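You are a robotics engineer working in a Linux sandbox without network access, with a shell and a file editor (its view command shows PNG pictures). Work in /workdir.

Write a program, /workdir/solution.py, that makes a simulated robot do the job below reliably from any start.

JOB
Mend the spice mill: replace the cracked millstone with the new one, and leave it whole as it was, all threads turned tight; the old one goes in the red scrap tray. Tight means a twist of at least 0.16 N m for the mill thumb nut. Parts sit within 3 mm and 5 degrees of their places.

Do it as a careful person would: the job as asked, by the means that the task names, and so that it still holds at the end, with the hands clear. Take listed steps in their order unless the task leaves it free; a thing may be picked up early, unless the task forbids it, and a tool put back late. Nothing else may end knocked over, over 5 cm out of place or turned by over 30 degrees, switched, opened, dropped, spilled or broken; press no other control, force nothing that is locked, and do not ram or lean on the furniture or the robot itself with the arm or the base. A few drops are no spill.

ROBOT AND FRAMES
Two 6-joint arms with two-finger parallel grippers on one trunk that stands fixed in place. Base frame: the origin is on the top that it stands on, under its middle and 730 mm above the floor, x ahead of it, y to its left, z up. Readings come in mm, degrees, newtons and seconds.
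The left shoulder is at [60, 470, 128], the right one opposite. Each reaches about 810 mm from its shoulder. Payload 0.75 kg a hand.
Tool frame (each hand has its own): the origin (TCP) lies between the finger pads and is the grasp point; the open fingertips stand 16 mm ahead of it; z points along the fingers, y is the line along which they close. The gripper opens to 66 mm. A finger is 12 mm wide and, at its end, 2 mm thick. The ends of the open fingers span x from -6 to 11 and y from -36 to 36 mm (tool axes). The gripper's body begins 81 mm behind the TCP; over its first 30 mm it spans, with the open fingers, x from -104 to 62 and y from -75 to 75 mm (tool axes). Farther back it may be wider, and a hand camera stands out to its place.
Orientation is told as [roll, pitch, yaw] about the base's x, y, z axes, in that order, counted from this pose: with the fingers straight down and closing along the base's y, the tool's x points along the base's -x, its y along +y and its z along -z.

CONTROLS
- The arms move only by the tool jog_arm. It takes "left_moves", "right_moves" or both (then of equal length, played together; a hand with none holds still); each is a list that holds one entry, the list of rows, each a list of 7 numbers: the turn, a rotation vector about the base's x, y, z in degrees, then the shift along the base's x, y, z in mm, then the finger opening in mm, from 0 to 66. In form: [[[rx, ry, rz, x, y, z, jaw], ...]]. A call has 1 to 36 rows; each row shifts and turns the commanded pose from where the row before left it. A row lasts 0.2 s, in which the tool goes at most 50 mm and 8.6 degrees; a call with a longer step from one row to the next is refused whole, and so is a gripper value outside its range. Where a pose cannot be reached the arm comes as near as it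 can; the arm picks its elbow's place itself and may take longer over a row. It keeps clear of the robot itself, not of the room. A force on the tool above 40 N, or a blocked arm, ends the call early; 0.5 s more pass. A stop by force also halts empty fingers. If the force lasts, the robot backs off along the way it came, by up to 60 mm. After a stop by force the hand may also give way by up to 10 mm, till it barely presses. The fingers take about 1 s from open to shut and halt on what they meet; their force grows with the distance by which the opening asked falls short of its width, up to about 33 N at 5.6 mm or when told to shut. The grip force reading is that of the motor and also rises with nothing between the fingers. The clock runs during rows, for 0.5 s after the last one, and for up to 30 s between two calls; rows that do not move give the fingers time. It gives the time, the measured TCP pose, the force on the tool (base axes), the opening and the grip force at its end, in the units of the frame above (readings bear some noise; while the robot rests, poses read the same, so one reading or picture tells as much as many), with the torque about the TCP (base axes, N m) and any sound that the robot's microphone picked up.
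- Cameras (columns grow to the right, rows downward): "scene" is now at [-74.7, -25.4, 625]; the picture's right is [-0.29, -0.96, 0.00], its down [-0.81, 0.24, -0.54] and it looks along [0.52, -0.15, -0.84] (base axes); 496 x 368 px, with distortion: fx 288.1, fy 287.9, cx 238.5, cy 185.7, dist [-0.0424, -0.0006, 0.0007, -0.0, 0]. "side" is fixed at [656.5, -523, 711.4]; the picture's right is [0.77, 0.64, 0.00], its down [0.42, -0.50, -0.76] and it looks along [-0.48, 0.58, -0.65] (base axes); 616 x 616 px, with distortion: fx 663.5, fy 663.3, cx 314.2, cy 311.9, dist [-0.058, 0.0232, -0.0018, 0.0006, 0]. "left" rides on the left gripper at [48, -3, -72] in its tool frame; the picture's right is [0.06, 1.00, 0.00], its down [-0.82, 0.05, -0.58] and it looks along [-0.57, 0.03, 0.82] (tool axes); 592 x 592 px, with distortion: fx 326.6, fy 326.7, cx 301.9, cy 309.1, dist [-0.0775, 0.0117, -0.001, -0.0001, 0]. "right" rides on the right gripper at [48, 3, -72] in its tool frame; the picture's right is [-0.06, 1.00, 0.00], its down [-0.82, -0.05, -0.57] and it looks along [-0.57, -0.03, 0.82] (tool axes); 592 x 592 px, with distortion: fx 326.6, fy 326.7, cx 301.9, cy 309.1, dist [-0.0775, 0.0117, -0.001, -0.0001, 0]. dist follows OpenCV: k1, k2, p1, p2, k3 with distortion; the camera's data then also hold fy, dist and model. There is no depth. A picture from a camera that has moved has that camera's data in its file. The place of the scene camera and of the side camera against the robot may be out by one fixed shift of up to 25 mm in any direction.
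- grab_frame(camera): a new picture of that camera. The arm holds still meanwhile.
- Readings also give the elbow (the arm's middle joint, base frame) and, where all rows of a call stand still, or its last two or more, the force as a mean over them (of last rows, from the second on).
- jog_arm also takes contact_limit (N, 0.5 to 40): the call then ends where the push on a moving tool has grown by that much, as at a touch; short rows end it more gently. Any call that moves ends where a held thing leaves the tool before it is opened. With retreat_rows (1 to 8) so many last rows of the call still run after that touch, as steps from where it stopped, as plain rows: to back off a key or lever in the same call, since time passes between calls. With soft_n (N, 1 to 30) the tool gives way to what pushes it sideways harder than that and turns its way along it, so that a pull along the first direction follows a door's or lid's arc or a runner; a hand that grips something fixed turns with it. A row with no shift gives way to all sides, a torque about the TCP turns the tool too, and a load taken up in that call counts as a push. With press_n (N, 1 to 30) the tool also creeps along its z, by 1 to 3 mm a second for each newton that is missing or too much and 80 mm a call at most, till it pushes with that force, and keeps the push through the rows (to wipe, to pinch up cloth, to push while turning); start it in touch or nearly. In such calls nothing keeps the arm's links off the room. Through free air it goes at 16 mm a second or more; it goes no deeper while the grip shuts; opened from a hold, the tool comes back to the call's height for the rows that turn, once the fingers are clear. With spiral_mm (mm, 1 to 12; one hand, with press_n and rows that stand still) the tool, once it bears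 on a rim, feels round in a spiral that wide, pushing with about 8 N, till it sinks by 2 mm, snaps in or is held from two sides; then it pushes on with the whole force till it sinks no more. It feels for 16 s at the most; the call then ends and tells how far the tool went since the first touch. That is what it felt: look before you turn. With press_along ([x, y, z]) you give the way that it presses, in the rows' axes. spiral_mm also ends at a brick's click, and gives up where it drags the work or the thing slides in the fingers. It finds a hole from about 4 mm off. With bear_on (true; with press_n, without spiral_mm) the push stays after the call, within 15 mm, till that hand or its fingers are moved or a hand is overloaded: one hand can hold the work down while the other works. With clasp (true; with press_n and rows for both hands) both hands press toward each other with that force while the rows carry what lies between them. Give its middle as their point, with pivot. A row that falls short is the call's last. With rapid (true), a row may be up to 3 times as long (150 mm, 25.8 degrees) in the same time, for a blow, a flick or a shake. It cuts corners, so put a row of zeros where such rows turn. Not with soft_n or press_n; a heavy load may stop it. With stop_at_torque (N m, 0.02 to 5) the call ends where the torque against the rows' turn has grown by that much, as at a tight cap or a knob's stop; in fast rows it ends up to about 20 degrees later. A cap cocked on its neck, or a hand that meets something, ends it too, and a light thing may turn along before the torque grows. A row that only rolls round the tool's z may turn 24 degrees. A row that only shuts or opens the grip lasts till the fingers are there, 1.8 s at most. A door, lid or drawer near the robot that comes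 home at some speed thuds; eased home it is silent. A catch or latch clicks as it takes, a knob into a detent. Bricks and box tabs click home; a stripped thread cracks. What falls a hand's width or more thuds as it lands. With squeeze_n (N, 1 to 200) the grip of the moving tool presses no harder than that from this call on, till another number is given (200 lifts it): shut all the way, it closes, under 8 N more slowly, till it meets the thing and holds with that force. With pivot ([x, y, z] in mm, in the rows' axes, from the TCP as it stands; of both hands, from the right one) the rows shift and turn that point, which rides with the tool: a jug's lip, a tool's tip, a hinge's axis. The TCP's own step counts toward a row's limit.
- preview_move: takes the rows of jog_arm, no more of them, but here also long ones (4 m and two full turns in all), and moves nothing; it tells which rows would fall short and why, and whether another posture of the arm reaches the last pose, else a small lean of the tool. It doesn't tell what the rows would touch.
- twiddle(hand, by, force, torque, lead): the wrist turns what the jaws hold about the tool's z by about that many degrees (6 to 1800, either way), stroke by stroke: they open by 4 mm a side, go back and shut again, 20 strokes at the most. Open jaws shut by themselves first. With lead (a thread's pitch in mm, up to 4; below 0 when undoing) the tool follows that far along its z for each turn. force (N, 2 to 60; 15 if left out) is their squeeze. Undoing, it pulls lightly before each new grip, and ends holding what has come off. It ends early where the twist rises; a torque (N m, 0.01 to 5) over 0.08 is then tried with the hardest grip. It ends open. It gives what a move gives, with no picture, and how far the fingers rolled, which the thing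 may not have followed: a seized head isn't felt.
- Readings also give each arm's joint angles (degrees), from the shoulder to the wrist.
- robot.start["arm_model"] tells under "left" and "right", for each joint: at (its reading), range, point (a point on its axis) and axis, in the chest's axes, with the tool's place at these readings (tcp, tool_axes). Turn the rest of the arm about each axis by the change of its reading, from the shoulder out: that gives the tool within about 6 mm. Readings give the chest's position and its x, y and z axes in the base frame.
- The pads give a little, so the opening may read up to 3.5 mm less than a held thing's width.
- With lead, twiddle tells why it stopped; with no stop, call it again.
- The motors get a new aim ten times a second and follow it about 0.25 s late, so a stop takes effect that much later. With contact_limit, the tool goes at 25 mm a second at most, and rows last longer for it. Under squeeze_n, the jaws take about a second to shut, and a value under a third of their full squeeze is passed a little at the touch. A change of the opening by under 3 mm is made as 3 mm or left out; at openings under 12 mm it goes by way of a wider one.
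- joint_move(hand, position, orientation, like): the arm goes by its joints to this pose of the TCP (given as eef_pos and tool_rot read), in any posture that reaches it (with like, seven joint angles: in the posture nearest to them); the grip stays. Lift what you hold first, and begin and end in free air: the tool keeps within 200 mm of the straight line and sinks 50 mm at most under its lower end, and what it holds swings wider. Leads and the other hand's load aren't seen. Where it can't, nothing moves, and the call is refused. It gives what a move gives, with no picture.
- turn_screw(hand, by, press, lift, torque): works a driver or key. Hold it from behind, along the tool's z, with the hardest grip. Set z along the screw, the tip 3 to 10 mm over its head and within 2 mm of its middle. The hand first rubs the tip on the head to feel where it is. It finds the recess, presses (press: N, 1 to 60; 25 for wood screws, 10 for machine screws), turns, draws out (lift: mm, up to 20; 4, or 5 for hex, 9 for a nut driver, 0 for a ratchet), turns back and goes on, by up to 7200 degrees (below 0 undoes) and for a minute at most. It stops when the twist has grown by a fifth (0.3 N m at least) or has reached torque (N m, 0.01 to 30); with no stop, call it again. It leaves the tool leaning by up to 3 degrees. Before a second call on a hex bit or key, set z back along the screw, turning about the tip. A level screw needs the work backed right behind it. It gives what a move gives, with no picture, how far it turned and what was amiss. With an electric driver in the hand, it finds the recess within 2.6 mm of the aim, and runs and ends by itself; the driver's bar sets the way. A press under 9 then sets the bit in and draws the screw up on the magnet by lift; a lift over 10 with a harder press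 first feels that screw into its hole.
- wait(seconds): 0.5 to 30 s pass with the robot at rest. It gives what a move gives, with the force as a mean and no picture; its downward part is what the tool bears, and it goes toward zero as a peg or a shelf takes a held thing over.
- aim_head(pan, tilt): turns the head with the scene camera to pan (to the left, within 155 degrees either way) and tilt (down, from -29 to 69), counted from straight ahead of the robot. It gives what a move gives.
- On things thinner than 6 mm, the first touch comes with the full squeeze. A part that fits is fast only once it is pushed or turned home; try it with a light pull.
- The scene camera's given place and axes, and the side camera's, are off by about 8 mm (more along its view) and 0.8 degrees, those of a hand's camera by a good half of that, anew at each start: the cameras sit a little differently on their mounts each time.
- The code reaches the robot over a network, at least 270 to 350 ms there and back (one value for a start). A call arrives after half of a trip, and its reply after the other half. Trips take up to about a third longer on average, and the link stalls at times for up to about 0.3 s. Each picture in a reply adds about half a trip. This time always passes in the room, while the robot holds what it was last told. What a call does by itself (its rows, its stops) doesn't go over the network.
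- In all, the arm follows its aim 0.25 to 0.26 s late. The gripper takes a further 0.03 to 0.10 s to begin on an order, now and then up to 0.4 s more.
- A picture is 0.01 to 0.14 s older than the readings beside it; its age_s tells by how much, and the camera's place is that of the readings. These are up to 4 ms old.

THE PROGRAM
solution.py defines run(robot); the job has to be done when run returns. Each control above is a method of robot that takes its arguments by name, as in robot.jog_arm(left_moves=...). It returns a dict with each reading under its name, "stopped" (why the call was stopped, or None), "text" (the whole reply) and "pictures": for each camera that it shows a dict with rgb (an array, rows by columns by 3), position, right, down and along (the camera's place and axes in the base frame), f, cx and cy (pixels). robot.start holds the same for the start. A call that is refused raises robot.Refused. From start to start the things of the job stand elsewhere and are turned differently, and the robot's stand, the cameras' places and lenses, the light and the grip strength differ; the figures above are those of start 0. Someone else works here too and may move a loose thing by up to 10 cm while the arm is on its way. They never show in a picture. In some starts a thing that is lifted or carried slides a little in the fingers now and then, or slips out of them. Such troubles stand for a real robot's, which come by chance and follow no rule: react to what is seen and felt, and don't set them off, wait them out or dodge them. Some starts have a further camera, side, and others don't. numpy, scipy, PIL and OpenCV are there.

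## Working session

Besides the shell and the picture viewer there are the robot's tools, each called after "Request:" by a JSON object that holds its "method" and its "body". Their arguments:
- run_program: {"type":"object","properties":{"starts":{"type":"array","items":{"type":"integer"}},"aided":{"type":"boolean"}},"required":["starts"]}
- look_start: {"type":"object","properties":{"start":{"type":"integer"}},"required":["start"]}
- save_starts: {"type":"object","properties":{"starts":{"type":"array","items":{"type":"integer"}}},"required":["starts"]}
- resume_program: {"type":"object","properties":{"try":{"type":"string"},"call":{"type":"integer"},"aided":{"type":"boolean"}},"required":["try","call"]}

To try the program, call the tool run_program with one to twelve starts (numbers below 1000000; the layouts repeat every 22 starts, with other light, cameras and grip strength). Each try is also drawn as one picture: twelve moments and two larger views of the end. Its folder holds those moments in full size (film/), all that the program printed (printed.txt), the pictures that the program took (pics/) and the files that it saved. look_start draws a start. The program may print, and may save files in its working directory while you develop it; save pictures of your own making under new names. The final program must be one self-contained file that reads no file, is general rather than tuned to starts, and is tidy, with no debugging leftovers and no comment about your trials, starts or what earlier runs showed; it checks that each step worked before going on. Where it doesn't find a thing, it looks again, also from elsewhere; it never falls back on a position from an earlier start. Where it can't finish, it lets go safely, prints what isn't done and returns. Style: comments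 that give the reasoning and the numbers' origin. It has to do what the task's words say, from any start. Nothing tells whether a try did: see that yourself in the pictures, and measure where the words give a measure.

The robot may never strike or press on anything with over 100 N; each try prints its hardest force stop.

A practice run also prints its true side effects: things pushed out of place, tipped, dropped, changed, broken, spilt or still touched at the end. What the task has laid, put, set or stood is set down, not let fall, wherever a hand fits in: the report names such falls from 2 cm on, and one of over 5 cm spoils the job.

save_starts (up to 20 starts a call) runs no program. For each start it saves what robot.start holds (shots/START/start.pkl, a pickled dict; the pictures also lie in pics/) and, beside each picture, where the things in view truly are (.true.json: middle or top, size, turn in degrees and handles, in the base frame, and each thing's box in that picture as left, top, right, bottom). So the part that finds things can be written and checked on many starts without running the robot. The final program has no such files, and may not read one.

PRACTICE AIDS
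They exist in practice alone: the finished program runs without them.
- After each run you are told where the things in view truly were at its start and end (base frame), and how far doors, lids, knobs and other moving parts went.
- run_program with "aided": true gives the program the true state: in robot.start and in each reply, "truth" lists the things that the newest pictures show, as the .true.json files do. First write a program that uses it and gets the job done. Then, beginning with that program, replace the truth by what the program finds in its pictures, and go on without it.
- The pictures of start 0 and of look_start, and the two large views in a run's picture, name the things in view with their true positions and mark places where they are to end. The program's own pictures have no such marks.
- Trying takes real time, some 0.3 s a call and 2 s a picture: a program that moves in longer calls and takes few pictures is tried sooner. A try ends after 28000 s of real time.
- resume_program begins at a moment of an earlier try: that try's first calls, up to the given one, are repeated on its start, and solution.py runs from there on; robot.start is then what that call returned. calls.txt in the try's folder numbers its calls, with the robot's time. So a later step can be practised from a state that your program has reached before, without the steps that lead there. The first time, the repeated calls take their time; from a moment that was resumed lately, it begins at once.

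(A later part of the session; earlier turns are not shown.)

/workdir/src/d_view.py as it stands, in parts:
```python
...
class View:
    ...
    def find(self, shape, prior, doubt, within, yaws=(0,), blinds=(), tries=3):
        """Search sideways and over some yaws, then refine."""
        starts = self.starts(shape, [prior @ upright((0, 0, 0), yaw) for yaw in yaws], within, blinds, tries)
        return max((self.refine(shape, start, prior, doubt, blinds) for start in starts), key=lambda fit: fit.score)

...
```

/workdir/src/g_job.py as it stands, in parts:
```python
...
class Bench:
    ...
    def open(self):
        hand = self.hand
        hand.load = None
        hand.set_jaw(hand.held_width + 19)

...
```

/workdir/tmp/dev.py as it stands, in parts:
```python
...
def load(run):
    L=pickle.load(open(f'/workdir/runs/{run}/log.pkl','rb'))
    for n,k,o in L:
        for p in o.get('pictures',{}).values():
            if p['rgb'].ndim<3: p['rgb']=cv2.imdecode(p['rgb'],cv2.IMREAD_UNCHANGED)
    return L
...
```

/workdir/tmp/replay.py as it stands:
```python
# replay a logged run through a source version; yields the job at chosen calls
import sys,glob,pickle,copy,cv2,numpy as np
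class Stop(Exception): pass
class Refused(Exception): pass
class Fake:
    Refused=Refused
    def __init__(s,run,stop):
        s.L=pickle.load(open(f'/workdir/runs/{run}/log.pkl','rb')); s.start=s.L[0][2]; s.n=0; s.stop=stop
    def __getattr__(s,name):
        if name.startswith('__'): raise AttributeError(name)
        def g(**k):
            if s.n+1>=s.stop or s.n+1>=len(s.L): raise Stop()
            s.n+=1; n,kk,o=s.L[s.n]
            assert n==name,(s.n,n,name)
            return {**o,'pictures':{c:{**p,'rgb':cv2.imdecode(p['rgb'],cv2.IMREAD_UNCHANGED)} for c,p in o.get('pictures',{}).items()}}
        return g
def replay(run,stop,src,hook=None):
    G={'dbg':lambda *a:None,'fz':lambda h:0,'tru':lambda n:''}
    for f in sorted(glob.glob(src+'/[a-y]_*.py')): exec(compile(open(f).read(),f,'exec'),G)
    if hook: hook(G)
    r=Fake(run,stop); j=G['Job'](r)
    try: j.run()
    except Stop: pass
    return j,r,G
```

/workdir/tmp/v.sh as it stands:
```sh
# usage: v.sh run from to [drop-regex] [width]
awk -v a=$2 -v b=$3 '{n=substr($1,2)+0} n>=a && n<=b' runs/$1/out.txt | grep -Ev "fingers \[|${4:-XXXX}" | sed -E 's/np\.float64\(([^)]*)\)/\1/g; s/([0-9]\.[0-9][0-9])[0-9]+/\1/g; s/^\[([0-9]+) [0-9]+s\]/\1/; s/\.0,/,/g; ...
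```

```bash
cd /workdir && cat tmp/raw.py tmp/fr.py tmp/dev.py tmp/sub.py tmp/smoke.py
```

```text
import sys,pickle,numpy as np
np.set_printoptions(suppress=True,precision=1,linewidth=220)
run,a,b,side=sys.argv[1],int(sys.argv[2]),int(sys.argv[3]),sys.argv[4]; name=sys.argv[5] if len(sys.argv)>5 else None
L=pickle.load(open(f'/workdir/runs/{run}/log.pkl','rb'))
f=lambda v:' '.join(f'{x:.1f}' for x in v)
for i in range(a,b+1):
    n,k,o=L[i]
    if side+'_eef_pos' not in o: print(i,n); continue
    rows=np.array(k.get(side+'_moves',[[[0]*7]])[0]); t=[t for t in o.get('truth',[]) if name and name in t['name']]
    print(i,'cmd',f(rows[:,3:6].sum(0)),'| pos',f(o[side+'_eef_pos']),'| q',f(np.array(o[side+'_joint angles'])[[0,1,3,4,5]]),'| F',f(o[side+'_wrist_force']),'| w',o[side+'_width'],*[(f(x['centre']),x.get('tilt')) for x in t[:1]])
# usage: fr.py [-s size] [-c cols] run:call run:call ...   (the picture taken at or last before that call)
import sys, pickle, cv2, numpy as np
sys.path.insert(0,'/workdir/tmp')
from mont import mont
a=sys.argv[1:]; size=440; cols=3
while a[0].startswith('-'):
    if a[0]=='-s': size=int(a[1])
    if a[0]=='-c': cols=int(a[1])
    a=a[2:]
ims=[]; cache={}
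for x in a:
    run,ns=x.split(':')
    if run not in cache: cache[run]=pickle.load(open(f'/workdir/runs/{run}/log.pkl','rb'))
    L=cache[run]
    for n in ns.split(','):
        n=min(int(n),len(L)-1)
        while L[n][0]!='grab_frame': n-=1
        cam=L[n][1]['camera']; im=cv2.imdecode(L[n][2]['pictures'][cam]['rgb'],cv2.IMREAD_UNCHANGED)[...,:3]
        if cam in('left','right'): im=im[::-1,::-1]
        im=np.ascontiguousarray(im); cv2.putText(im,f'{run}:{n} {cam}',(4,20),0,0.7,(255,255,0),2); ims.append(im)
mont(ims,'/workdir/tmp/m.png',min(cols,len(ims)),size)
import sys, glob, pickle, time
sys.path.insert(0,'/workdir/tmp')
from mont import mont
for _f in sorted(glob.glob('/workdir/src/[a-y]_*.py')): exec(compile(open(_f).read(),_f,'exec'))
np.set_printoptions(suppress=True,precision=2,linewidth=190)
def load(run):
    L=pickle.load(open(f'/workdir/runs/{run}/log.pkl','rb'))
    for n,k,o in L:
        for p in o.get('pictures',{}).values():
            if p['rgb'].ndim<3: p['rgb']=cv2.imdecode(p['rgb'],cv2.IMREAD_UNCHANGED)
    return L
def frames(run,cam=None):
    L=load(run); out=[]; last=None
    for i,(n,k,o) in enumerate(L):
        if 'left_eef_pos' in o: last=o
        if n=='grab_frame' and (cam is None or k['camera']==cam): out.append(dict(i=i,cam=k['camera'],pic=o['pictures'][k['camera']],read=last,truth={t['name']:t for t in o.get('truth',[])}))
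    return out
def overlay(v,items,zoom=2,crop=None,rot=True):
    im=cv2.resize(v.rgb,None,fx=zoom,fy=zoom,interpolation=cv2.INTER_CUBIC); allp=[]
    for it in items:
        shape,at=it[:2]; P,T=v.outline(shape,at,it[2] if len(it)>2 else ())
        if len(P)==0: continue
        px,n=v.across(P,T,at); off,w=v.steps_across(px,n,2.5); ok=((abs(off)<1)&(w>.2)).any(1); allp.append(px)
        for p,o in zip(px,ok): cv2.circle(im,tuple(np.round(((p+.5)*zoom-.5)*8).astype(int)),8,(0,255,0) if o else (255,0,255),-1,cv2.LINE_AA,3)
    if crop and allp:
        a=np.vstack(allp); c=(a.min(0)+a.max(0))/2; h=min(295,max(60,(a.max(0)-a.min(0)).max()/2+crop)); c=np.clip(c,h,v.size-h); x0,y0=((c-h)*zoom).astype(int); n=int(2*h*zoom); im=im[max(y0,0):y0+n,max(x0,0):x0+n]
    return np.ascontiguousarray(im[::-1,::-1]) if rot else im
import json
def shot(s):
    T={}
    for f in glob.glob(f'/workdir/shots/{s%22}/pics/*.true.json')+glob.glob(f'/workdir/shots/{s}/pics/*.true.json'):
        d=json.load(open(f)); d=d if isinstance(d,list) else d.get('things',d)
        for t in d: T[t['name']]=t
    return pickle.load(open(f'/workdir/shots/{s}/start.pkl','rb')),T
SHOTS=sorted(int(p.split('/')[-1]) for p in glob.glob('/workdir/shots/*'))
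def sub(f,a,b):
    f='/workdir/src/'+f; s=open(f).read(); assert s.count(a)==1,(f,a,s.count(a)); open(f,'w').write(s.replace(a,b))
def cut(f,a,z,b):
    """replace from the start of a up to (not including) z"""
    f='/workdir/src/'+f; s=open(f).read(); assert s.count(a)==1,(f,a,s.count(a)); i=s.index(a); j=s.index(z,i+1) if z else len(s); open(f,'w').write(s[:i]+b+s[j:])
A,B,C,D,E,F,G,H,I='a_geom.py b_shape.py c_parts.py d_view.py e_hand.py f_scene.py g_job.py h_astray.py i_job.py'.split()
import sys,os,pickle; sys.path.insert(0,'/workdir/tmp')
from replay import Fake,Stop
G={}; exec(compile(open('/workdir/solution.py').read(),'s','exec'),G)
os.makedirs('/tmp/smoke',exist_ok=True); os.chdir('/tmp/smoke')
r=Fake(sys.argv[1],int(sys.argv[2])); G['run'](r); print('reached',r.n)
```

```bash
cd /workdir && python3 - <<'E'
import pickle,numpy as np
np.set_printoptions(suppress=True,precision=1,linewidth=220)
L=pickle.load(open('runs/025_start11/log.pkl','rb'))
for i in list(range(112,142)):
    n,k,o=L[i]
    if 'left_eef_pos' in o:
        rows=np.array(k.get('left_moves',[[[0]*7]])[0])
        print(i,n,len(rows),'pos',o['left_eef_pos'],'rot',o['left_tool_rot'],'q',o['left_joint angles'], [l[:300] for l in o['text'].split('\n') if 'reach' in l or 'short' in l])
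    else: print(i,n)
E
python3 tmp/fr.py 025_start11:112,120,129
```

```text
112 jog_arm 13 pos [-21.5, 225.1, 319.9] rot [1.4, 4.7, -110.0] q [109.6, -13.7, 0.0, 87.2, -1.5, 111.2, -1.0] []
113 jog_arm 24 pos [390.7, 475.0, 321.2] rot [1.7, 1.1, 0.0] q [0.2, -2.1, 0.0, 74.4, -1.8, 108.8, -0.5] []
114 grab_frame
115 jog_arm 24 pos [187.9, 7.0, 229.4] rot [-0.8, -2.0, 72.7] q [75.3, 27.5, 0.0, 50.6, -1.8, 103.2, 147.5] []
116 jog_arm 5 pos [183.9, -4.9, 202.0] rot [-1.1, -1.4, 72.7] q [76.1, 28.5, 0.0, 54.1, -1.7, 98.0, 148.5] []
117 jog_arm 5 pos [179.8, -9.7, 184.9] rot [-1.1, -1.5, 72.8] q [76.7, 29.0, 0.0, 56.6, -1.7, 95.1, 149.2] []
118 jog_arm 2 pos [179.5, -10.4, 175.5] rot [-1.1, -1.4, 72.8] q [76.7, 29.0, 0.0, 58.3, -1.6, 93.3, 149.3] []
119 jog_arm 1 pos [177.4, -11.5, 175.8] rot [-1.3, -1.4, 72.5] q [77.0, 29.0, 0.0, 58.3, -1.8, 93.1, 149.3] []
120 grab_frame
121 jog_arm 1 pos [176.7, -10.0, 175.2] rot [-1.0, -1.7, 72.5] q [77.0, 29.0, 0.0, 58.4, -1.7, 93.6, 149.3] []
122 jog_arm 1 pos [176.9, -10.0, 175.4] rot [-1.0, -1.7, 72.5] q [77.0, 29.0, 0.0, 58.3, -1.7, 93.6, 149.3] []
123 jog_arm 1 pos [177.2, -10.6, 179.2] rot [-1.1, -1.6, 72.5] q [77.0, 29.1, 0.0, 57.6, -1.8, 94.1, 149.3] []
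124 jog_arm 1 pos [177.1, -9.8, 180.3] rot [-1.0, -1.7, 72.5] q [77.0, 29.1, 0.0, 57.4, -1.8, 94.5, 149.3] []
125 jog_arm 2 pos [177.2, -10.4, 186.9] rot [-1.2, -1.5, 72.6] q [77.0, 29.1, 0.0, 56.1, -1.8, 95.5, 149.3] []
126 jog_arm 2 pos [176.9, -9.3, 192.0] rot [-1.0, -1.6, 72.6] q [77.0, 29.1, 0.0, 55.1, -1.7, 96.7, 149.3] []
127 jog_arm 2 pos [176.7, -10.1, 197.4] rot [-1.1, -1.4, 72.6] q [77.0, 29.2, 0.0, 53.9, -1.7, 97.6, 149.3] []
128 jog_arm 7 pos [162.0, 52.1, 311.6] rot [0.1, -3.4, 72.9] q [77.0, 22.3, 0.0, 42.4, -1.8, 118.2, 149.1] []
129 jog_arm 22 pos [389.8, 474.6, 321.5] rot [1.7, 1.0, 0.7] q [0.2, -2.2, 0.0, 74.6, -1.8, 108.7, 0.3] []
130 grab_frame
131 jog_arm 24 pos [193.2, 16.7, 232.2] rot [-1.6, -1.3, 101.3] q [74.3, 25.3, 0.0, 53.5, -1.7, 102.3, 175.2] ['left hand out of reach, approached as far as the arm can: row 22 (row 22: joint 6 at its end (1 is at the shoulder); short by 4.0 mm and 1.0 degrees)']
132 joint_move 1 pos [193.4, 16.1, 229.3] rot [-1.5, -1.6, 101.3] q [74.3, 25.6, 0.0, 53.6, -1.7, 102.2, 175.2] []
133 jog_arm 1 pos [193.4, 16.1, 226.2] rot [-1.5, -2.3, 101.3] q [74.3, 26.1, 0.0, 53.5, -1.7, 102.5, 175.2] ['left hand out of reach, approached as far as the arm can: row 1 (row 1: joint 6 at its end (1 is at the shoulder); short by 13.0 mm and 3.0 degrees)']
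134 joint_move 1 pos [193.3, 15.9, 223.5] rot [-1.5, -2.6, 101.3] q [74.3, 26.4, 0.0, 53.5, -1.7, 102.6, 175.2] []
135 jog_arm 1 pos [193.6, 14.9, 221.5] rot [-1.4, -3.2, 101.3] q [74.3, 27.0, 0.0, 52.9, -1.7, 103.1, 175.2] ['left hand out of reach, approached as far as the arm can: row 1 (row 1: joint 6 at its end (1 is at the shoulder); short by 14.0 mm and 3.0 degrees)']
136 joint_move 1 pos [193.7, 14.6, 218.6] rot [-1.4, -3.6, 101.3] q [74.3, 27.4, 0.0, 52.9, -1.7, 103.1, 175.2] []
137 jog_arm 36 pos [188.8, 5.5, 209.0] rot [2.4, 1.8, -58.7] q [75.2, 28.1, 0.0, 53.5, -1.8, 100.9, 16.1] []
138 jog_arm 36 pos [179.5, -6.0, 198.6] rot [-1.9, -1.0, 108.6] q [76.7, 28.8, 0.0, 54.3, -1.9, 98.0, -175.1] []
139 jog_arm 5 pos [175.7, -7.6, 198.4] rot [-2.1, -0.8, 108.0] q [77.2, 28.9, 0.0, 54.3, -2.1, 97.8, -175.1] []
140 jog_arm 4 pos [175.6, -7.6, 198.2] rot [-2.1, -0.8, 108.0] q [77.2, 28.9, 0.0, 54.3, -2.1, 97.8, -175.1] ['left hand out of reach, approached as far as the arm can: row 1 (row 1: joint 6 at its end (1 is at the shoulder); short by 7.0 mm and 1.0 degrees)']
141 jog_arm 1 pos [175.5, -6.7, 200.0] rot [-2.2, -1.0, 108.0] q [77.2, 28.9, 0.0, 53.9, -2.1, 98.3, -175.1] []
```

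View /workdir/tmp/m.png

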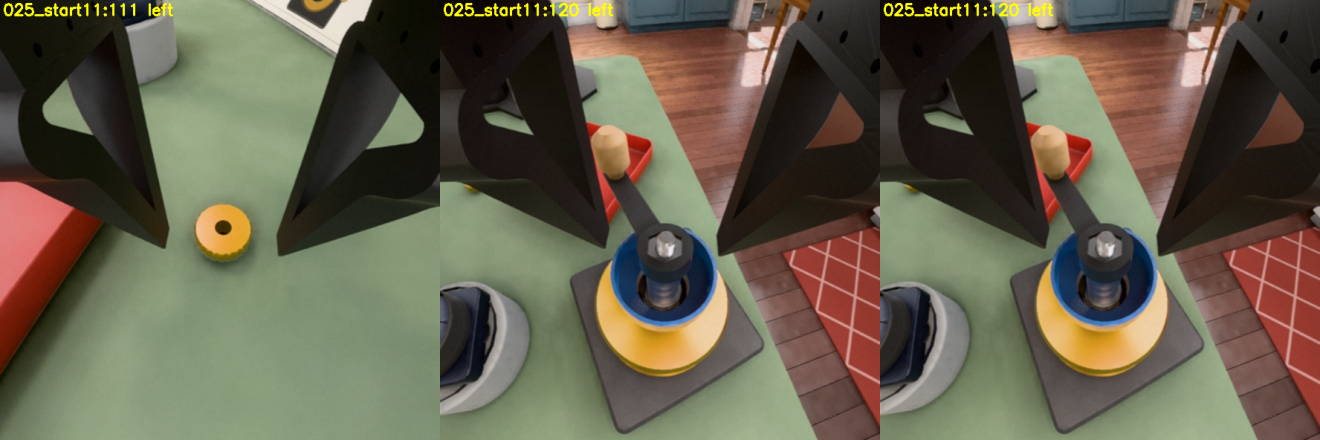

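```bash
cd /workdir && cat > tmp/q.py <<'E'
import pickle,sys,numpy as np
np.set_printoptions(suppress=True,precision=1,linewidth=220)
L=pickle.load(open(f'/workdir/runs/{sys.argv[1]}/log.pkl','rb')); side=sys.argv[4]
for i in range(int(sys.argv[2]),int(sys.argv[3])+1):
    n,k,o=L[i]
    if side+'_eef_pos' in o:
        rows=np.array(k.get(side+'_moves',[[[0]*7]])[0]); f=lambda v:' '.join(f'{x:.0f}' for x in v)
        print(i,n[:5],len(rows),'cmd',f(rows[:,3:6].sum(0)),'| pos',f(o[side+'_eef_pos']),'| rot',f(o[side+'_tool_rot']),'| q',f(np.array(o[side+'_joint angles'])[[0,1,3,4,5,6]]),'| F',f(o[side+'_wrist_force']),'| w',o[side+'_width'], *[l[l.find('row'):][:200] for l in o['text'].split('\n') if 'reach' in l or 'short' in l or 'stopped' in l])
    else: print(i,n)
E
sh tmp/v.sh 025_start5 217 272 "lower|rise|again" | cut -c1-200; python3 tmp/q.py 025_start5 544 606 right
```

```text
217 spot right [-100 -125 0] 71.94 1642.0
217 TAKE OFF mill hood 0
223 approach [.6 -.8 -2 -.1 .1 .1]
224 mill [.3 -.1 .1 .1 .2 .2] .72 604 T[176,-47,82,97,0]
224 part hood [177.6 -45.4 33.9] [-.2 -.1 .1 -.2 0 -3.3] .9 258 T[175,-48,68,97,0]
230 close mill hood [.2 -.3 -.4 -.3 .1 -.2] 46.0 32.3
247 load hood [.4 .2 0 .2 -.4 2.4] .79 270 [1.1 -.4 72.6] [.4 .3] T[175,-49,207,98,0] 1
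253 approach [1.2 -.1 .8 -.1 -.1 .5]
253 SET DOWN mill hood [-95.4 -129.3 0]
254 load hood [-.1 -.3 .2 -.3 .1 .8] .85 300 [1.3 -.2 72.5] [.2 .1] T[-96,-131,50,138,0] 1
262 touched .58 T[-98,-131,34,138,0]
264 opened [0 0 0 0 0 0] T[-98,-131,34,138,0]
269 part hood [-95.6 -129.8 .5] [.2 0 -.1 0 0 -1.3] .89 314 T[-98,-131,34,138,0]
272 spot left [250 85 0] 57.94 1475.91
272 USE left
544 jog_a 13 cmd -260 -78 -28 | pos -83 -146 203 | rot -2 2 114 | q 115 0 94 -2 87 1 | F 1 -0 1 | w 66.0
545 jog_a 1 cmd -0 0 -11 | pos -83 -146 194 | rot -2 2 114 | q 115 1 96 -2 85 1 | F -0 -1 1 | w 66.0
546 grab_frame
547 jog_a 4 cmd -10 -4 -48 | pos -94 -149 146 | rot -1 2 115 | q 116 2 103 -1 76 2 | F 0 0 2 | w 66.0
548 jog_a 5 cmd 3 12 -32 | pos -92 -137 114 | rot -1 2 115 | q 115 6 104 -1 71 1 | F 0 0 3 | w 66.0
549 jog_a 4 cmd 1 4 -12 | pos -91 -134 101 | rot -1 2 115 | q 115 8 106 -1 69 0 | F 0 0 2 | w 66.0
550 jog_a 2 cmd 0 2 -5 | pos -91 -132 96 | rot -1 1 115 | q 114 8 106 -1 68 -0 | F -1 1 2 | w 66.0
551 jog_a 1 cmd 0 1 -3 | pos -90 -131 95 | rot -1 1 115 | q 114 8 106 -1 67 -0 | F 1 1 2 | w 66.0
552 grab_frame
553 jog_a 2 cmd -2 0 -5 | pos -91 -131 89 | rot -1 1 115 | q 114 9 106 -1 66 0 | F -0 1 2 | w 66.0
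554 jog_a 2 cmd 0 0 -5 | pos -91 -131 84 | rot -1 2 115 | q 115 9 107 -1 66 0 | F -1 -0 1 | w 66.0
555 jog_a 2 cmd -0 0 -5 | pos -92 -130 80 | rot -1 2 115 | q 115 10 107 -1 65 0 | F -1 -0 2 | w 66.0
556 jog_a 1 cmd 0 -0 -3 | pos -91 -131 77 | rot -1 2 115 | q 115 10 107 -1 64 0 | F -1 0 2 | w 66.0
557 jog_a 1 cmd 0 0 -3 | pos -91 -131 74 | rot -1 2 115 | q 115 10 108 -1 64 0 | F -1 1 1 | w 66.0
558 jog_a 1 cmd 0 0 0 | pos -90 -131 72 | rot -1 2 115 | q 115 10 108 -1 64 0 | F 0 -0 4 | w 46.0
559 jog_a 1 cmd -1 2 6 | pos -89 -133 74 | rot -1 2 115 | q 115 10 107 -2 65 0 | F 1 -4 -2 | w 46.0
560 jog_a 1 cmd -1 1 10 | pos -89 -133 75 | rot -1 3 115 | q 115 10 107 -1 66 0 | F -1 1 -3 | w 46.0
561 jog_a 2 cmd -0 1 6 | pos -90 -131 80 | rot -1 2 115 | q 115 10 106 -2 66 0 | F 0 0 -4 | w 46.0
562 jog_a 2 cmd 0 -0 6 | pos -90 -131 86 | rot -1 2 115 | q 115 9 106 -2 67 0 | F -0 1 -4 | w 46.0
563 grab_frame
564 jog_a 13 cmd 3 -6 157 | pos -90 -132 246 | rot -2 4 114 | q 115 5 81 -2 98 1 | F -0 -1 -3 | w 46.0
565 jog_a 10 cmd 187 97 8 | pos -82 -128 246 | rot -2 4 113 | q 114 5 80 -2 98 0 | F 0 0 -2 | w 46.0 row 2 (row 2: the arm would meet the robot's body; short by 10.0 mm and 1.0 degrees)
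566 joint 1 cmd 0 0 0 | pos -83 -127 244 | rot -2 4 113 | q 114 5 80 -2 98 0 | F 0 0 0 | w 46.0
567 jog_a 10 cmd 179 93 23 | pos -82 -127 244 | rot -2 4 113 | q 113 5 80 -2 98 0 | F 0 0 -0 | w 46.0 row 2 (row 2: the arm would meet the robot's body; short by 13.0 mm and 2.0 degrees)
568 joint 1 cmd 0 0 0 | pos -82 -126 241 | rot -2 5 113 | q 113 6 81 -2 98 0 | F 0 0 -0 | w 46.0
569 jog_a 10 cmd 179 92 26 | pos -81 -126 240 | rot -2 5 113 | q 113 6 81 -2 98 0 | F 1 -1 -1 | w 46.0 row 2 (row 2: the arm would meet the robot's body; short by 14.0 mm and 2.0 degrees)
570 grab_frame
571 jog_a 1 cmd 0 -0 3 | pos -80 -126 240 | rot -2 5 113 | q 113 6 81 -2 98 0 | F 0 -1 -1 | w 46.0
572 jog_a 2 cmd -1 -1 5 | pos -80 -128 242 | rot -2 6 113 | q 113 6 80 -2 99 0 | F 1 -2 -4 | w 46.0
573 jog_a 2 cmd -0 1 6 | pos -80 -128 245 | rot -2 6 113 | q 113 6 80 -2 100 0 | F 2 -3 -4 | w 46.0
574 jog_a 2 cmd -0 0 8 | pos -80 -128 246 | rot -2 6 113 | q 113 6 80 -2 100 0 | F 1 -3 -4 | w 46.0 row 1 (row 1: the arm would meet the robot's body; short by 4.0 mm and 0.0 degrees)
575 joint 1 cmd 0 0 0 | pos -80 -128 243 | rot -2 6 113 | q 113 6 80 -2 100 0 | F 0 1 -0 | w 46.0
576 jog_a 9 cmd -5 -19 46 | pos -85 -144 277 | rot -2 8 112 | q 115 6 74 -2 108 2 | F 0 -0 -4 | w 46.0
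577 jog_a 10 cmd 182 112 -23 | pos -75 -139 278 | rot -2 8 111 | q 113 6 74 -2 108 2 | F -1 0 -2 | w 46.0 row 2 (row 2: the arm would meet the robot's body; short by 9.0 mm and 1.0 degrees)
578 jog_a 10 cmd 173 107 -24 | pos -75 -139 279 | rot -2 8 111 | q 113 6 74 -2 108 2 | F -1 1 -2 | w 46.0 row 1 (row 1: the arm would meet the robot's body; short by 4.0 mm and 1.0 degrees)
579 jog_a 10 cmd 173 107 -24 | pos -75 -139 279 | rot -2 7 111 | q 113 6 74 -2 108 2 | F -1 2 -2 | w 46.0 row 1 (row 1: the arm would meet the robot's body; short by 5.0 mm and 1.0 degrees)
580 grab_frame
581 jog_a 1 cmd 0 -0 3 | pos -75 -139 281 | rot -2 7 111 | q 113 6 73 -2 108 2 | F -1 -0 -3 | w 46.0
582 jog_a 1 cmd -1 -1 4 | pos -75 -139 286 | rot -2 7 111 | q 113 6 72 -2 109 2 | F 1 -1 -4 | w 46.0
583 jog_a 1 cmd -0 -0 4 | pos -75 -140 293 | rot -2 7 111 | q 113 6 71 -2 110 2 | F 1 -2 -5 | w 46.0
584 jog_a 1 cmd -0 0 3 | pos -76 -141 297 | rot -2 7 111 | q 113 6 70 -2 111 2 | F 2 -4 -4 | w 46.0
585 jog_a 10 cmd 174 108 -38 | pos -76 -141 298 | rot -2 7 111 | q 113 6 70 -2 112 2 | F 1 -2 -4 | w 46.0 row 1 (row 1: the arm would meet the robot's body; short by 5.0 mm and 1.0 degrees)
586 jog_a 10 cmd 175 108 -38 | pos -76 -141 298 | rot -2 7 111 | q 113 6 70 -2 112 2 | F 1 -3 -4 | w 46.0 row 1 (row 1: the arm would meet the robot's body; short by 5.0 mm and 1.0 degrees)
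587 jog_a 10 cmd 175 108 -38 | pos -76 -140 298 | rot -2 7 111 | q 113 6 70 -2 112 2 | F 2 -2 -4 | w 46.0 row 1 (row 1: the arm would meet the robot's body; short by 5.0 mm and 1.0 degrees)
588 grab_frame
589 jog_a 1 cmd 0 -0 3 | pos -76 -141 301 | rot -2 7 111 | q 114 6 69 -2 112 2 | F 2 -3 -5 | w 46.0
590 jog_a 1 cmd 0 -0 3 | pos -76 -141 304 | rot -2 7 111 | q 113 6 68 -2 113 2 | F 1 -4 -4 | w 46.0
591 jog_a 2 cmd -0 0 4 | pos -76 -142 308 | rot -2 7 111 | q 113 6 67 -2 114 2 | F 1 -3 -5 | w 46.0
592 jog_a 2 cmd -1 -0 5 | pos -76 -140 313 | rot -2 7 111 | q 113 7 65 -2 115 2 | F 1 -4 -5 | w 46.0
593 jog_a 10 cmd 176 108 -53 | pos -76 -140 313 | rot -2 7 111 | q 114 7 65 -2 115 2 | F 2 -4 -4 | w 46.0 row 1 (row 1: the arm would meet the robot's body; short by 5.0 mm and 1.0 degrees)
594 jog_a 10 cmd 176 108 -54 | pos -76 -140 313 | rot -2 7 111 | q 114 7 65 -2 115 2 | F 1 -1 -4 | w 46.0 row 1 (row 1: the arm would meet the robot's body; short by 5.0 mm and 1.0 degrees)
595 jog_a 10 cmd 176 108 -54 | pos -76 -140 313 | rot -2 7 111 | q 114 7 65 -2 115 2 | F 2 -4 -4 | w 46.0 row 1 (row 1: the arm would meet the robot's body; short by 6.0 mm and 1.0 degrees)
596 grab_frame
597 jog_a 1 cmd 1 -2 3 | pos -75 -142 316 | rot -2 7 111 | q 114 7 64 -2 116 2 | F 2 -4 -4 | w 46.0
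598 jog_a 1 cmd -2 0 3 | pos -76 -142 320 | rot -2 7 111 | q 114 7 63 -2 117 2 | F 2 -4 -5 | w 46.0
599 jog_a 2 cmd -0 1 4 | pos -77 -141 324 | rot -2 7 111 | q 114 8 62 -2 118 2 | F 2 -4 -5 | w 46.0
600 jog_a 2 cmd 0 -0 4 | pos -77 -141 328 | rot -2 7 111 | q 114 8 60 -2 118 2 | F 2 -4 -5 | w 46.0
601 jog_a 11 cmd 177 109 -68 | pos -74 -140 328 | rot -2 7 111 | q 113 8 60 -2 118 2 | F 1 -2 -2 | w 46.0 row 2 (row 2: the arm would meet the robot's body; short by 11.0 mm and 1.0 degrees)
602 joint 1 cmd 0 0 0 | pos -75 -139 328 | rot -2 7 111 | q 113 8 60 -2 118 2 | F 1 -2 1 | w 46.0
603 jog_a 10 cmd 172 105 -59 | pos -75 -139 328 | rot -2 7 111 | q 113 8 60 -2 118 2 | F 0 -2 2 | w 46.0 row 2 (row 2: the arm would meet the robot's body; short by 15.0 mm and 2.0 degrees)
604 joint 1 cmd 0 0 0 | pos -75 -139 327 | rot -2 7 111 | q 113 8 60 -2 118 2 | F 2 -3 1 | w 46.0
605 jog_a 10 cmd 172 104 -58 | pos -75 -139 327 | rot -2 7 111 | q 113 8 60 -2 118 2 | F -0 -3 -2 | w 46.0 row 1 (row 1: the arm would meet the robot's body; short by 4.0 mm and 0.0 degrees) row 2 (right hand): the arm was blocked (hand on the robot's body); the commanded pose is now the measured one
606 grab_frame
```

View /workdir/runs/025_start5/film.png

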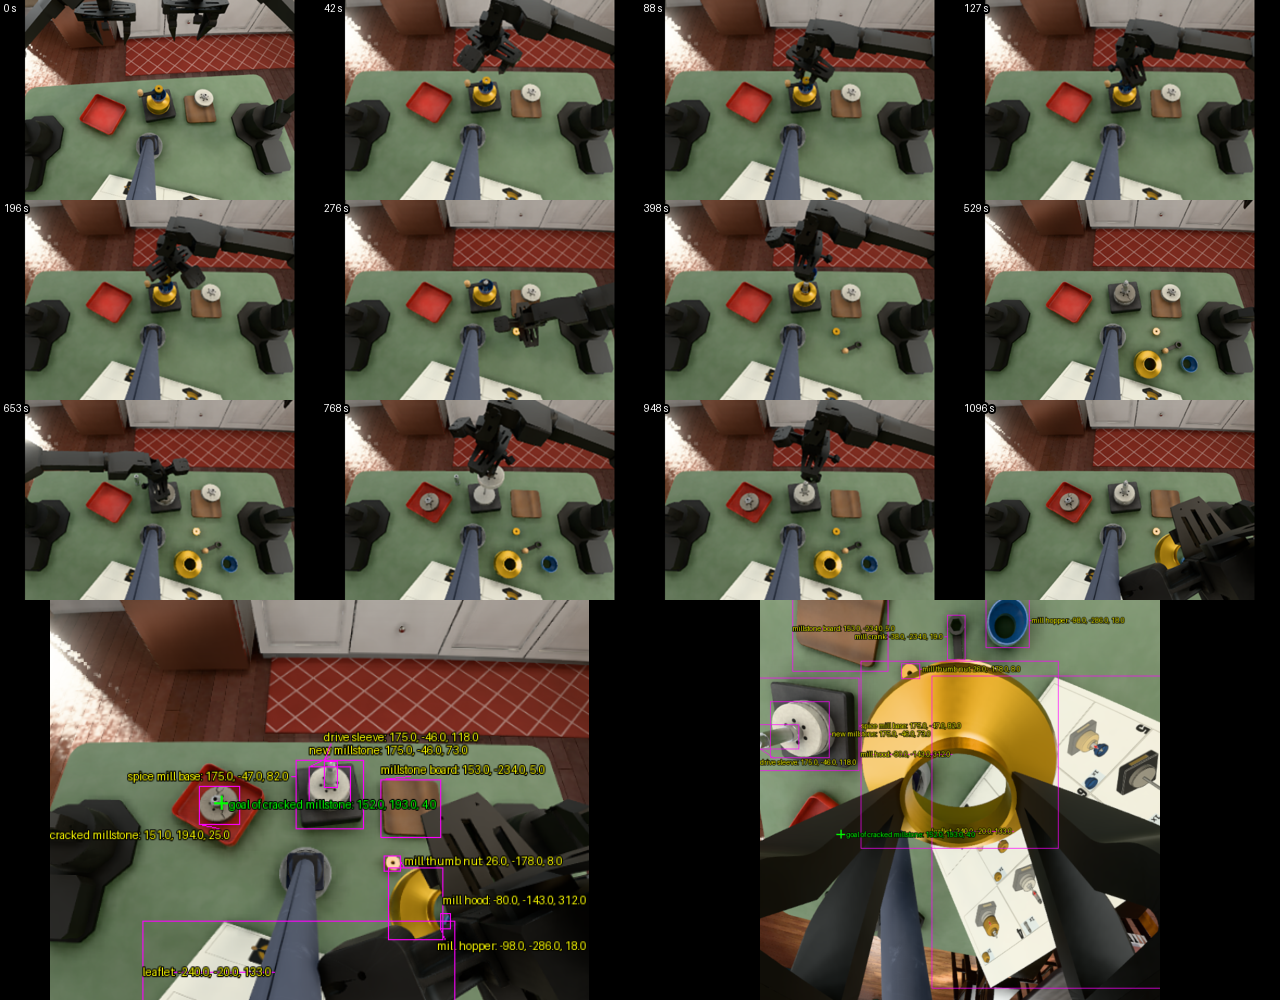

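View /workdir/start0/pics/000_side.png

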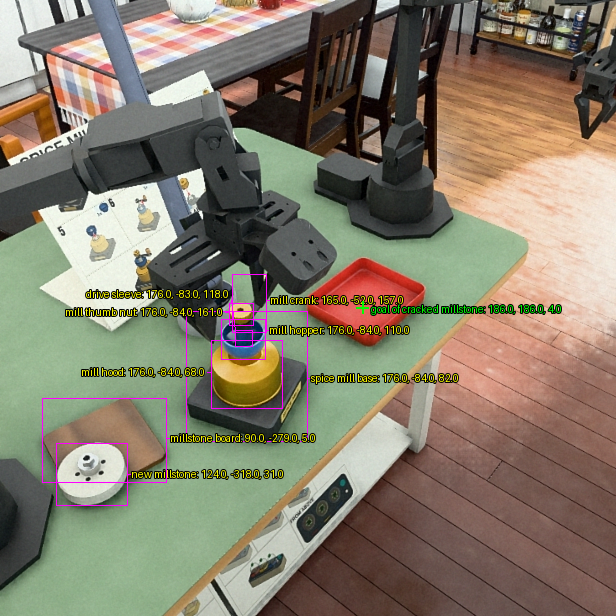

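```bash
cd /workdir && sh tmp/v.sh 025_start10 455 560 "lower|rise|again" | cut -c1-170 | head -60; python3 tmp/fr.py 025_start10:460,465,470,258
```

```text
455 USE right
457 mill [.2 -.2 .1 -.1 .1 .3] .84 687 T[171,-23,82,-91,0]
457 SEATED? drive sleeve False [0 .2 0] .16 -7.39
460 part sleeve [274.8 -124.7 -3] [-.6 -.8 -6 -.3 .1 2.3] .84 191 T[283,-127,33,-112,0]
460 handy drive sleeve .29 0 True 14.0
460 TROUBLE the drive sleeve lies awkwardly
468 anyhow drive sleeve [274.8 -124.4 -2.9] .36 .81 .63 191 T[283,-127,33,-112,0]
468 anyhow drive sleeve [274.9 -124.3 -3.4] .49 .81 .62 192 T[283,-127,33,-112,0]
468 anyhow drive sleeve [274.7 -124.6 -2.4] .21 .81 .6 191 T[283,-127,33,-112,0]
468 anyhow drive sleeve [285.1 -111.1 -5.7] 22.76 .71 .5 198 T[283,-127,33,-112,0]
478 anyhow drive sleeve [263.6 -113.8 3.6] 46.08 .42 .25 169 T[283,-127,33,-112,0]
478 anyhow drive sleeve [266.5 -113.2 3.5] 44.7 .41 .23 130 T[283,-127,33,-112,0]
481 strays [array([240.5, -199 , 0]), array([300.5, -289 , 0]), array([330.5, -444 , 0]), array([300.5, -139 , 0])]
483 anyhow drive sleeve [274.5 -124.3 -3.6] .69 .89 .66 189 T[283,-127,33,-112,0]
483 anyhow drive sleeve [274.5 -124.3 -3.8] .77 .87 .65 189 T[283,-127,33,-112,0]
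483 anyhow drive sleeve [274.1 -125.4 -.1] .1 .9 .61 188 T[283,-127,33,-112,0]
483 anyhow drive sleeve [274.1 -125.5 .1] .12 .88 .58 189 T[283,-127,33,-112,0]
496 anyhow drive sleeve [289.3 -102.3 -9.2] 43.72 .61 .39 199 T[283,-127,33,-112,0]
496 anyhow drive sleeve [275.1 -124 -3.4] .71 .89 .59 190 T[283,-127,33,-112,0]
496 anyhow drive sleeve [287 -104.8 -4.1] 41.15 .62 .42 201 T[283,-127,33,-112,0]
496 anyhow drive sleeve [282.2 -116.3 12.5] 37.69 .62 .4 162 T[283,-127,33,-112,0]
498 anyhow drive sleeve [413.2 -196 -3.2] 91.97 .47 .32 149 T[283,-127,33,-112,0]
501 anyhow drive sleeve [160.7 -32.1 77.1] 8.94 .52 .35 191 T[283,-127,33,-112,0]
501 anyhow drive sleeve [157.9 -35.1 94.3] 12.26 .61 .39 192 T[283,-127,33,-112,0]
501 anyhow drive sleeve [175.9 -18.1 98.7] 93.41 .39 .25 184 T[283,-127,33,-112,0]
501 anyhow drive sleeve [158.9 -33.8 83.7] 14.56 .62 .32 183 T[283,-127,33,-112,0]
504 anyhow drive sleeve [276.2 -125 -.5] 1.84 .83 .65 192 T[283,-127,33,-112,0]
504 anyhow drive sleeve [276.2 -125 -.5] 1.8 .85 .64 191 T[283,-127,33,-112,0]
504 anyhow drive sleeve [276.2 -125 -.4] 1.86 .84 .63 191 T[283,-127,33,-112,0]
504 anyhow drive sleeve [287 -122.5 -6.5] 15.6 .82 .54 199 T[283,-127,33,-112,0]
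527 anyhow drive sleeve [90.1 -219.5 -5.8] 18.13 .6 .41 196 T[283,-127,33,-112,0]
527 anyhow drive sleeve [89.3 -221.5 -4] 14.26 .66 .43 197 T[283,-127,33,-112,0]
527 anyhow drive sleeve [90.2 -220.8 -2.8] 17.06 .66 .42 196 T[283,-127,33,-112,0]
527 anyhow drive sleeve [84.1 -228.3 3.9] 7.3 .6 .42 196 T[283,-127,33,-112,0]
529 USE left
531 mill [.1 .7 0 -.6 -.1 0] .81 702 T[171,-23,82,-91,0]
535 anyhow drive sleeve [76.8 -245.6 -3.9] 92.05 .67 .46 193 T[283,-127,33,-112,0]
535 anyhow drive sleeve [105.8 -236.9 -3.9] 92.75 .52 .34 155 T[283,-127,33,-112,0]
538 anyhow drive sleeve [67.5 -272 -4.4] 89.25 .51 .37 193 T[283,-127,33,-112,0]
538 anyhow drive sleeve [75.7 -257 2.2] 91.06 .42 .3 145 T[283,-127,33,-112,0]
538 anyhow drive sleeve [89.5 -237.3 -7.4] 43.47 .49 .28 189 T[283,-127,33,-112,0]
542 anyhow drive sleeve [83.2 -246.3 -1.3] 30.91 .45 .3 193 T[283,-127,33,-112,0]
546 anyhow drive sleeve [90.7 -229.3 5.1] 7.23 .37 .2 189 T[283,-127,33,-112,0]
546 anyhow drive sleeve [92.9 -237.9 -.6] 22.05 .39 .18 189 T[283,-127,33,-112,0]
548 USE right
550 mill [-.2 .3 .1 -.1 0 0] .86 682 T[171,-23,82,-91,0]
553 anyhow drive sleeve [85.7 -231.4 12] 30.07 .57 .37 199 T[283,-127,33,-112,0]
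553 anyhow drive sleeve [95.6 -241.9 -1.8] 6.59 .42 .27 193 T[283,-127,33,-112,0]
553 anyhow drive sleeve [95.6 -241.9 -1.7] 6.6 .4 .27 193 T[283,-127,33,-112,0]
555 TROUBLE the drive sleeve is not to be found
```

View /workdir/tmp/m.png

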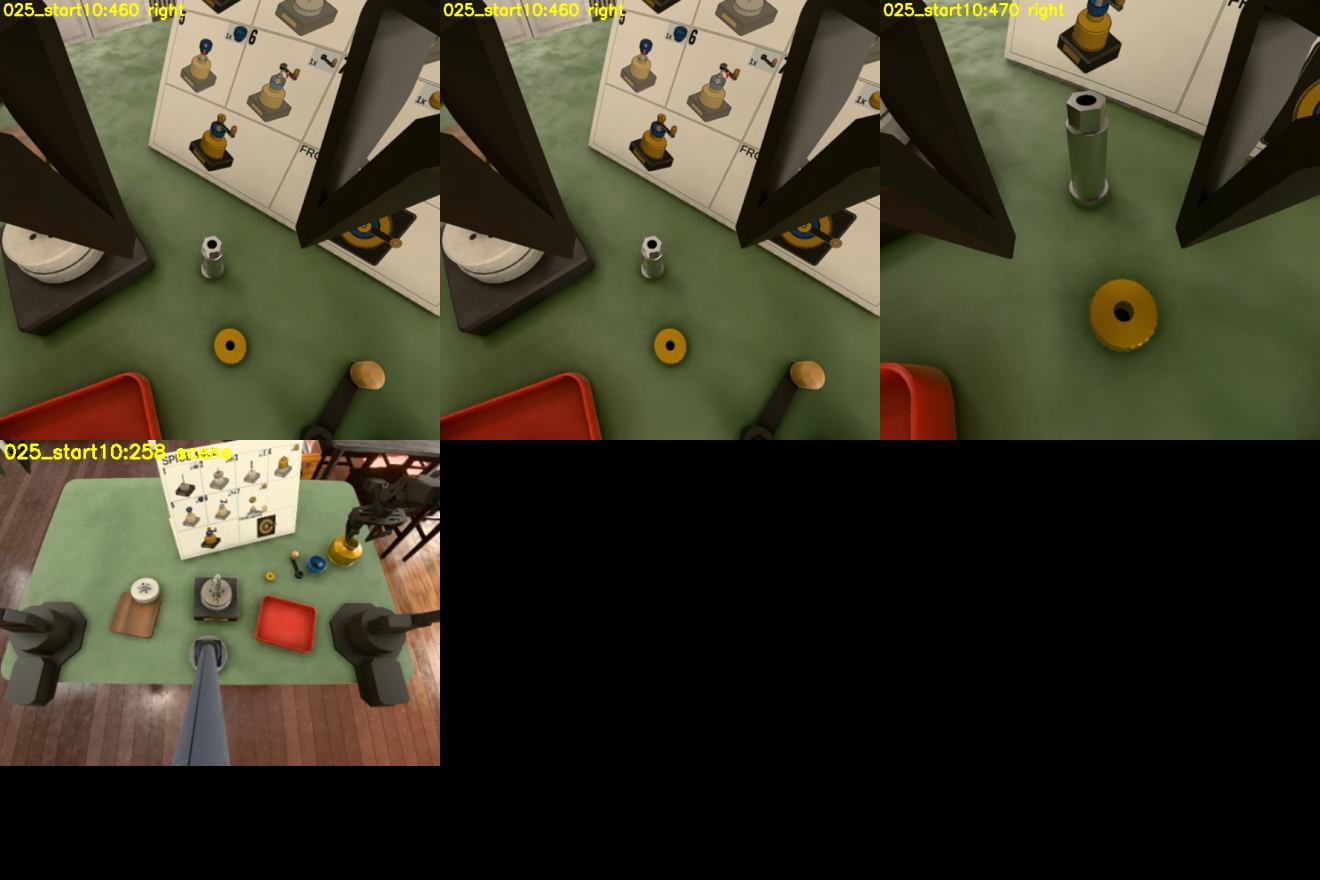

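```bash
cd /workdir && python3 tmp/q.py 025_start10 457 482 right; cat tmp/replay.py
```

```text
457 grab_frame
458 jog_a 8 cmd 93 -132 -29 | pos 257 -162 198 | rot -2 1 58 | q 58 2 93 -2 86 0 | F 2 3 1 | w 65.9
459 jog_a 1 cmd 0 0 -13 | pos 257 -163 187 | rot -2 1 58 | q 58 2 95 -2 83 0 | F 2 2 2 | w 65.9
460 grab_frame
461 jog_a 1 cmd 0 0 0 | pos 257 -163 187 | rot -2 1 58 | q 58 2 96 -2 83 0 | F 1 3 1 | w 65.9
462 jog_a 1 cmd 0 1 6 | pos 257 -164 189 | rot -2 1 58 | q 58 2 95 -2 84 0 | F -0 -1 -1 | w 65.9
463 jog_a 1 cmd -1 1 4 | pos 257 -163 193 | rot -2 1 58 | q 58 2 94 -2 85 0 | F -1 -0 -2 | w 65.9
464 jog_a 1 cmd 0 0 4 | pos 257 -163 196 | rot -2 1 58 | q 58 2 94 -2 85 0 | F -0 -0 -2 | w 65.9
465 jog_a 2 cmd 1 -1 5 | pos 256 -164 200 | rot -2 1 58 | q 58 2 93 -2 86 0 | F -0 0 -2 | w 65.9
466 jog_a 2 cmd 0 0 6 | pos 257 -163 207 | rot -2 1 58 | q 58 2 92 -2 88 0 | F -1 -1 -1 | w 65.9
467 jog_a 3 cmd -2 -2 -41 | pos 256 -165 172 | rot -2 0 58 | q 58 2 98 -2 80 0 | F 1 3 1 | w 65.9
468 grab_frame
469 jog_a 8 cmd -1 1 -124 | pos 256 -166 54 | rot -2 -0 59 | q 58 10 113 -2 57 0 | F -1 0 1 | w 65.9
470 grab_frame
471 jog_a 13 cmd 1 -3 153 | pos 257 -167 196 | rot -2 2 58 | q 58 2 94 -2 86 -0 | F 1 -0 -3 | w 65.9
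472 jog_a 15 cmd -24 55 1 | pos 233 -114 203 | rot -1 -2 -12 | q 65 8 86 -2 87 77 | F -2 -2 -2 | w 65.9
473 jog_a 8 cmd -0 1 -123 | pos 233 -112 85 | rot -0 -2 -11 | q 65 13 102 -2 66 77 | F 1 -0 2 | w 65.9
474 grab_frame
475 jog_a 10 cmd 0 -2 123 | pos 234 -113 193 | rot -2 -1 -12 | q 65 9 86 -2 88 77 | F -0 -0 -3 | w 65.9
476 jog_a 30 cmd 58 -22 0 | pos 290 -137 203 | rot -1 2 128 | q 56 9 83 -2 88 -72 | F -2 -2 -1 | w 65.9
477 jog_a 10 cmd -0 1 -153 | pos 292 -135 54 | rot -1 2 129 | q 56 17 102 -2 61 -72 | F 1 0 2 | w 65.9
478 grab_frame
479 jog_a 13 cmd 0 -3 274 | pos 292 -136 323 | rot -0 2 128 | q 56 15 52 -2 114 -73 | F -3 -4 -4 | w 65.9
480 jog_a 28 cmd 103 -338 -2 | pos 396 -474 323 | rot -2 0 -0 | q 0 -2 74 -2 108 0 | F -3 -0 -2 | w 65.9
481 grab_frame
482 jog_a 16 cmd -116 297 -149 | pos 279 -182 172 | rot -2 0 54 | q 54 2 99 -2 80 0 | F -2 -3 -1 | w 65.9
# replay a logged run through a source version; yields the job at chosen calls
import sys,glob,pickle,copy,cv2,numpy as np
class Stop(Exception): pass
class Refused(Exception): pass
class Fake:
    Refused=Refused
    def __init__(s,run,stop):
        s.L=pickle.load(open(f'/workdir/runs/{run}/log.pkl','rb')); s.start=s.L[0][2]; s.n=0; s.stop=stop
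    def __getattr__(s,name):
        if name.startswith('__'): raise AttributeError(name)
        def g(**k):
            if s.n+1>=s.stop or s.n+1>=len(s.L): raise Stop()
            s.n+=1; n,kk,o=s.L[s.n]
            assert n==name,(s.n,n,name)
            return {**o,'pictures':{c:{**p,'rgb':cv2.imdecode(p['rgb'],cv2.IMREAD_UNCHANGED)} for c,p in o.get('pictures',{}).items()}}
        return g
def replay(run,stop,src,hook=None):
    G={'dbg':lambda *a:None,'fz':lambda h:0,'tru':lambda n:''}
    for f in sorted(glob.glob(src+'/[a-y]_*.py')): exec(compile(open(f).read(),f,'exec'),G)
    if hook: hook(G)
    r=Fake(run,stop); j=G['Job'](r)
    try: j.run()
    except Stop: pass
    return j,r,G
```

```bash
cd /workdir && for x in "3 1 29" "3 410 430" "15 388 465" "16 395 412"; do set -- $x; echo "== $1"; sh tmp/v.sh 025_start$1 $2 $3 "lower|rise|again|anyhow" | cut -c1-170; done
```

```text
== 3
8 scene [169.1 11.5 -5.7] .8 [132.7 239.4 -14.4] 1.0 [104 -258.2 -12.2] .87
8 USE left
10 mill [17.3 -19.6 -6.7 1.9 -1.3 1.3] .42 677 T[170,-5,82,70,0]
10 mill [17.3 -19.6 -6.7 1.9 -1.3 1.3] .42 677 T[170,-5,82,70,0]
10 mill [14.4 -18.4 -2.9 1.5 -3.2 .7] .47 666 T[170,-5,82,70,0]
10 TROUBLE the mill is not in view
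18 mill [18.8 -15.8 1.4 1.1 -1.7 -1.5] .45 664 T[170,-5,82,70,0]
18 mill [18.8 -15.8 1.4 1.1 -1.7 -1.5] .45 664 T[170,-5,82,70,0]
18 mill [13.6 -16.8 -.4 1.2 -4.1 -.2] .56 663 T[170,-5,82,70,0]
20 mill [-.8 .7 2.4 -.4 -.3 -1] .69 680 T[170,-5,82,70,0]
22 mill [-.2 .6 .3 .2 -.3 -.3] .76 685 T[170,-5,82,70,0]
24 mill [-.4 -.3 -.2 .1 -.2 -.2] .68 654 T[170,-5,82,70,0]
24 state [.2 .3 -.1 -4.5 -.2 -.1 -1.2 1.4 -5.7 0 .3 -.2 160.3 -11.3 -21]
26 mill [.1 .4 .3 0 -.1 0] .68 688 T[170,-5,82,70,0]
26 part crank [159.9 -10.6 142.6] [-.2 .5 2.3 -.6 2.5 90.6] .79 113 T[181,26,157,70,3]
29 spot left [0 190 0] 57.94 1368.2
29 TAKE OFF nut 0
== 3
411 mill [.3 .9 .6 -.3 -.1 -.4] .75 409 T[170,-5,82,70,0]
411 SEATED? new millstone False [0 0 0] .0 29.68
414 part millstone [102.8 -277.2 2.6] [-9 3.5 -.4 7.6 .3 -.5] .68 376 T[101,-271,26,33,8]
414 handy new millstone 7.61 0 False 0
414 TROUBLE the new millstone lies awkwardly
427 spot right [-15 -250 0] 64.94 1523.06
427 easiest (1.19, (80, .0))
427 PICK UP new millstone [77.3 -18.2 147.4 0 50.8 -2.7]
== 15
389 mill [-.7 .3 .2 0 0 0] .85 410 T[185,-27,82,64,0]
389 SEATED? new millstone False [0 0 0] .0 -.09
392 part millstone [20.3 -135.4 5.3] [4.2 -4.3 2.3 -5 -6.5 .1] .83 405 T[17,-136,26,8,8]
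392 handy new millstone 8.23 0 True 21.88
392 TROUBLE the new millstone lies awkwardly
405 spot right [260 -460 0] 65.0 1905.42
405 easiest (1.63, (60, .0))
405 PICK UP new millstone [97 7.3 118.1 0 54.6 36.9]
410 approach [-.5 -.4 -.1 .2 0 .3]
411 part millstone [21 -135.1 5.1] [.5 .1 .2 -.1 -.3 -.2] .76 390 T[17,-136,26,8,8]
424 close new millstone [.4 -.4 -.6 .1 .1 -.1] 26.4 33.3
429 load millstone [-3.9 .2 -2.7 -1.2 9.3 5.9] .82 300 [4.2 -.9 41.8] [-6.2 1.5] T[16,-137,37,14,7] 1
429 easiest (7.22, array([[-.3, 1 , 0 , 248.3],
431 STOPPED stopped in row 20 (right hand): the held thing left the tool; the commanded pose is now the measured one
431 TROUBLE stopped in row 20 (right hand): the held thing left the tool; the commanded pose is now the measured one
444 spot right [-15 -180 0] 64.92 1907.74
444 easiest (0.77, (20, .0))
444 PICK UP new millstone [37.9 -17.6 147 0 50.7 17.8]
449 approach [-.4 .1 .7 .3 0 0]
450 part millstone [216.6 -356.6 5.9] [2.5 -7.5 3.9 .4 -.8 -1] .04 361 T[221,-453,21,-49,0]
450 TROUBLE the new millstone has moved
463 spot right [230 -355 0] 60.0 1771.97
463 easiest (3.32, (320, -5.0))
463 PICK UP new millstone [2.6 -20.5 149.5 4.2 54.8 40]
== 16
395 mill [.1 .4 .2 0 0 -.1] .83 426 T[146,-33,82,85,0]
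395 SEATED? new millstone False [0 0 0] .0 .18
398 part millstone [84.7 -190.3 5.8] [6.8 -8 2.8 -9.8 -.3 -1.3] .86 400 T[83,-185,27,-83,10]
398 handy new millstone 9.79 0 True 20.98
398 TROUBLE the new millstone lies awkwardly
411 spot right [255 -425 0] 65.0 1944.69
411 easiest (2.02, (100, -5.0))
411 PICK UP new millstone [86 1.4 125.9 -1.4 57.5 -13.2]
```

```bash
cd /workdir && python3 tmp/fr.py 025_start3:10,414 025_start15:392,450 025_start16:398 025_start17:399,680 025_start19:403 025_start4:505
```

```text
(no output)
```

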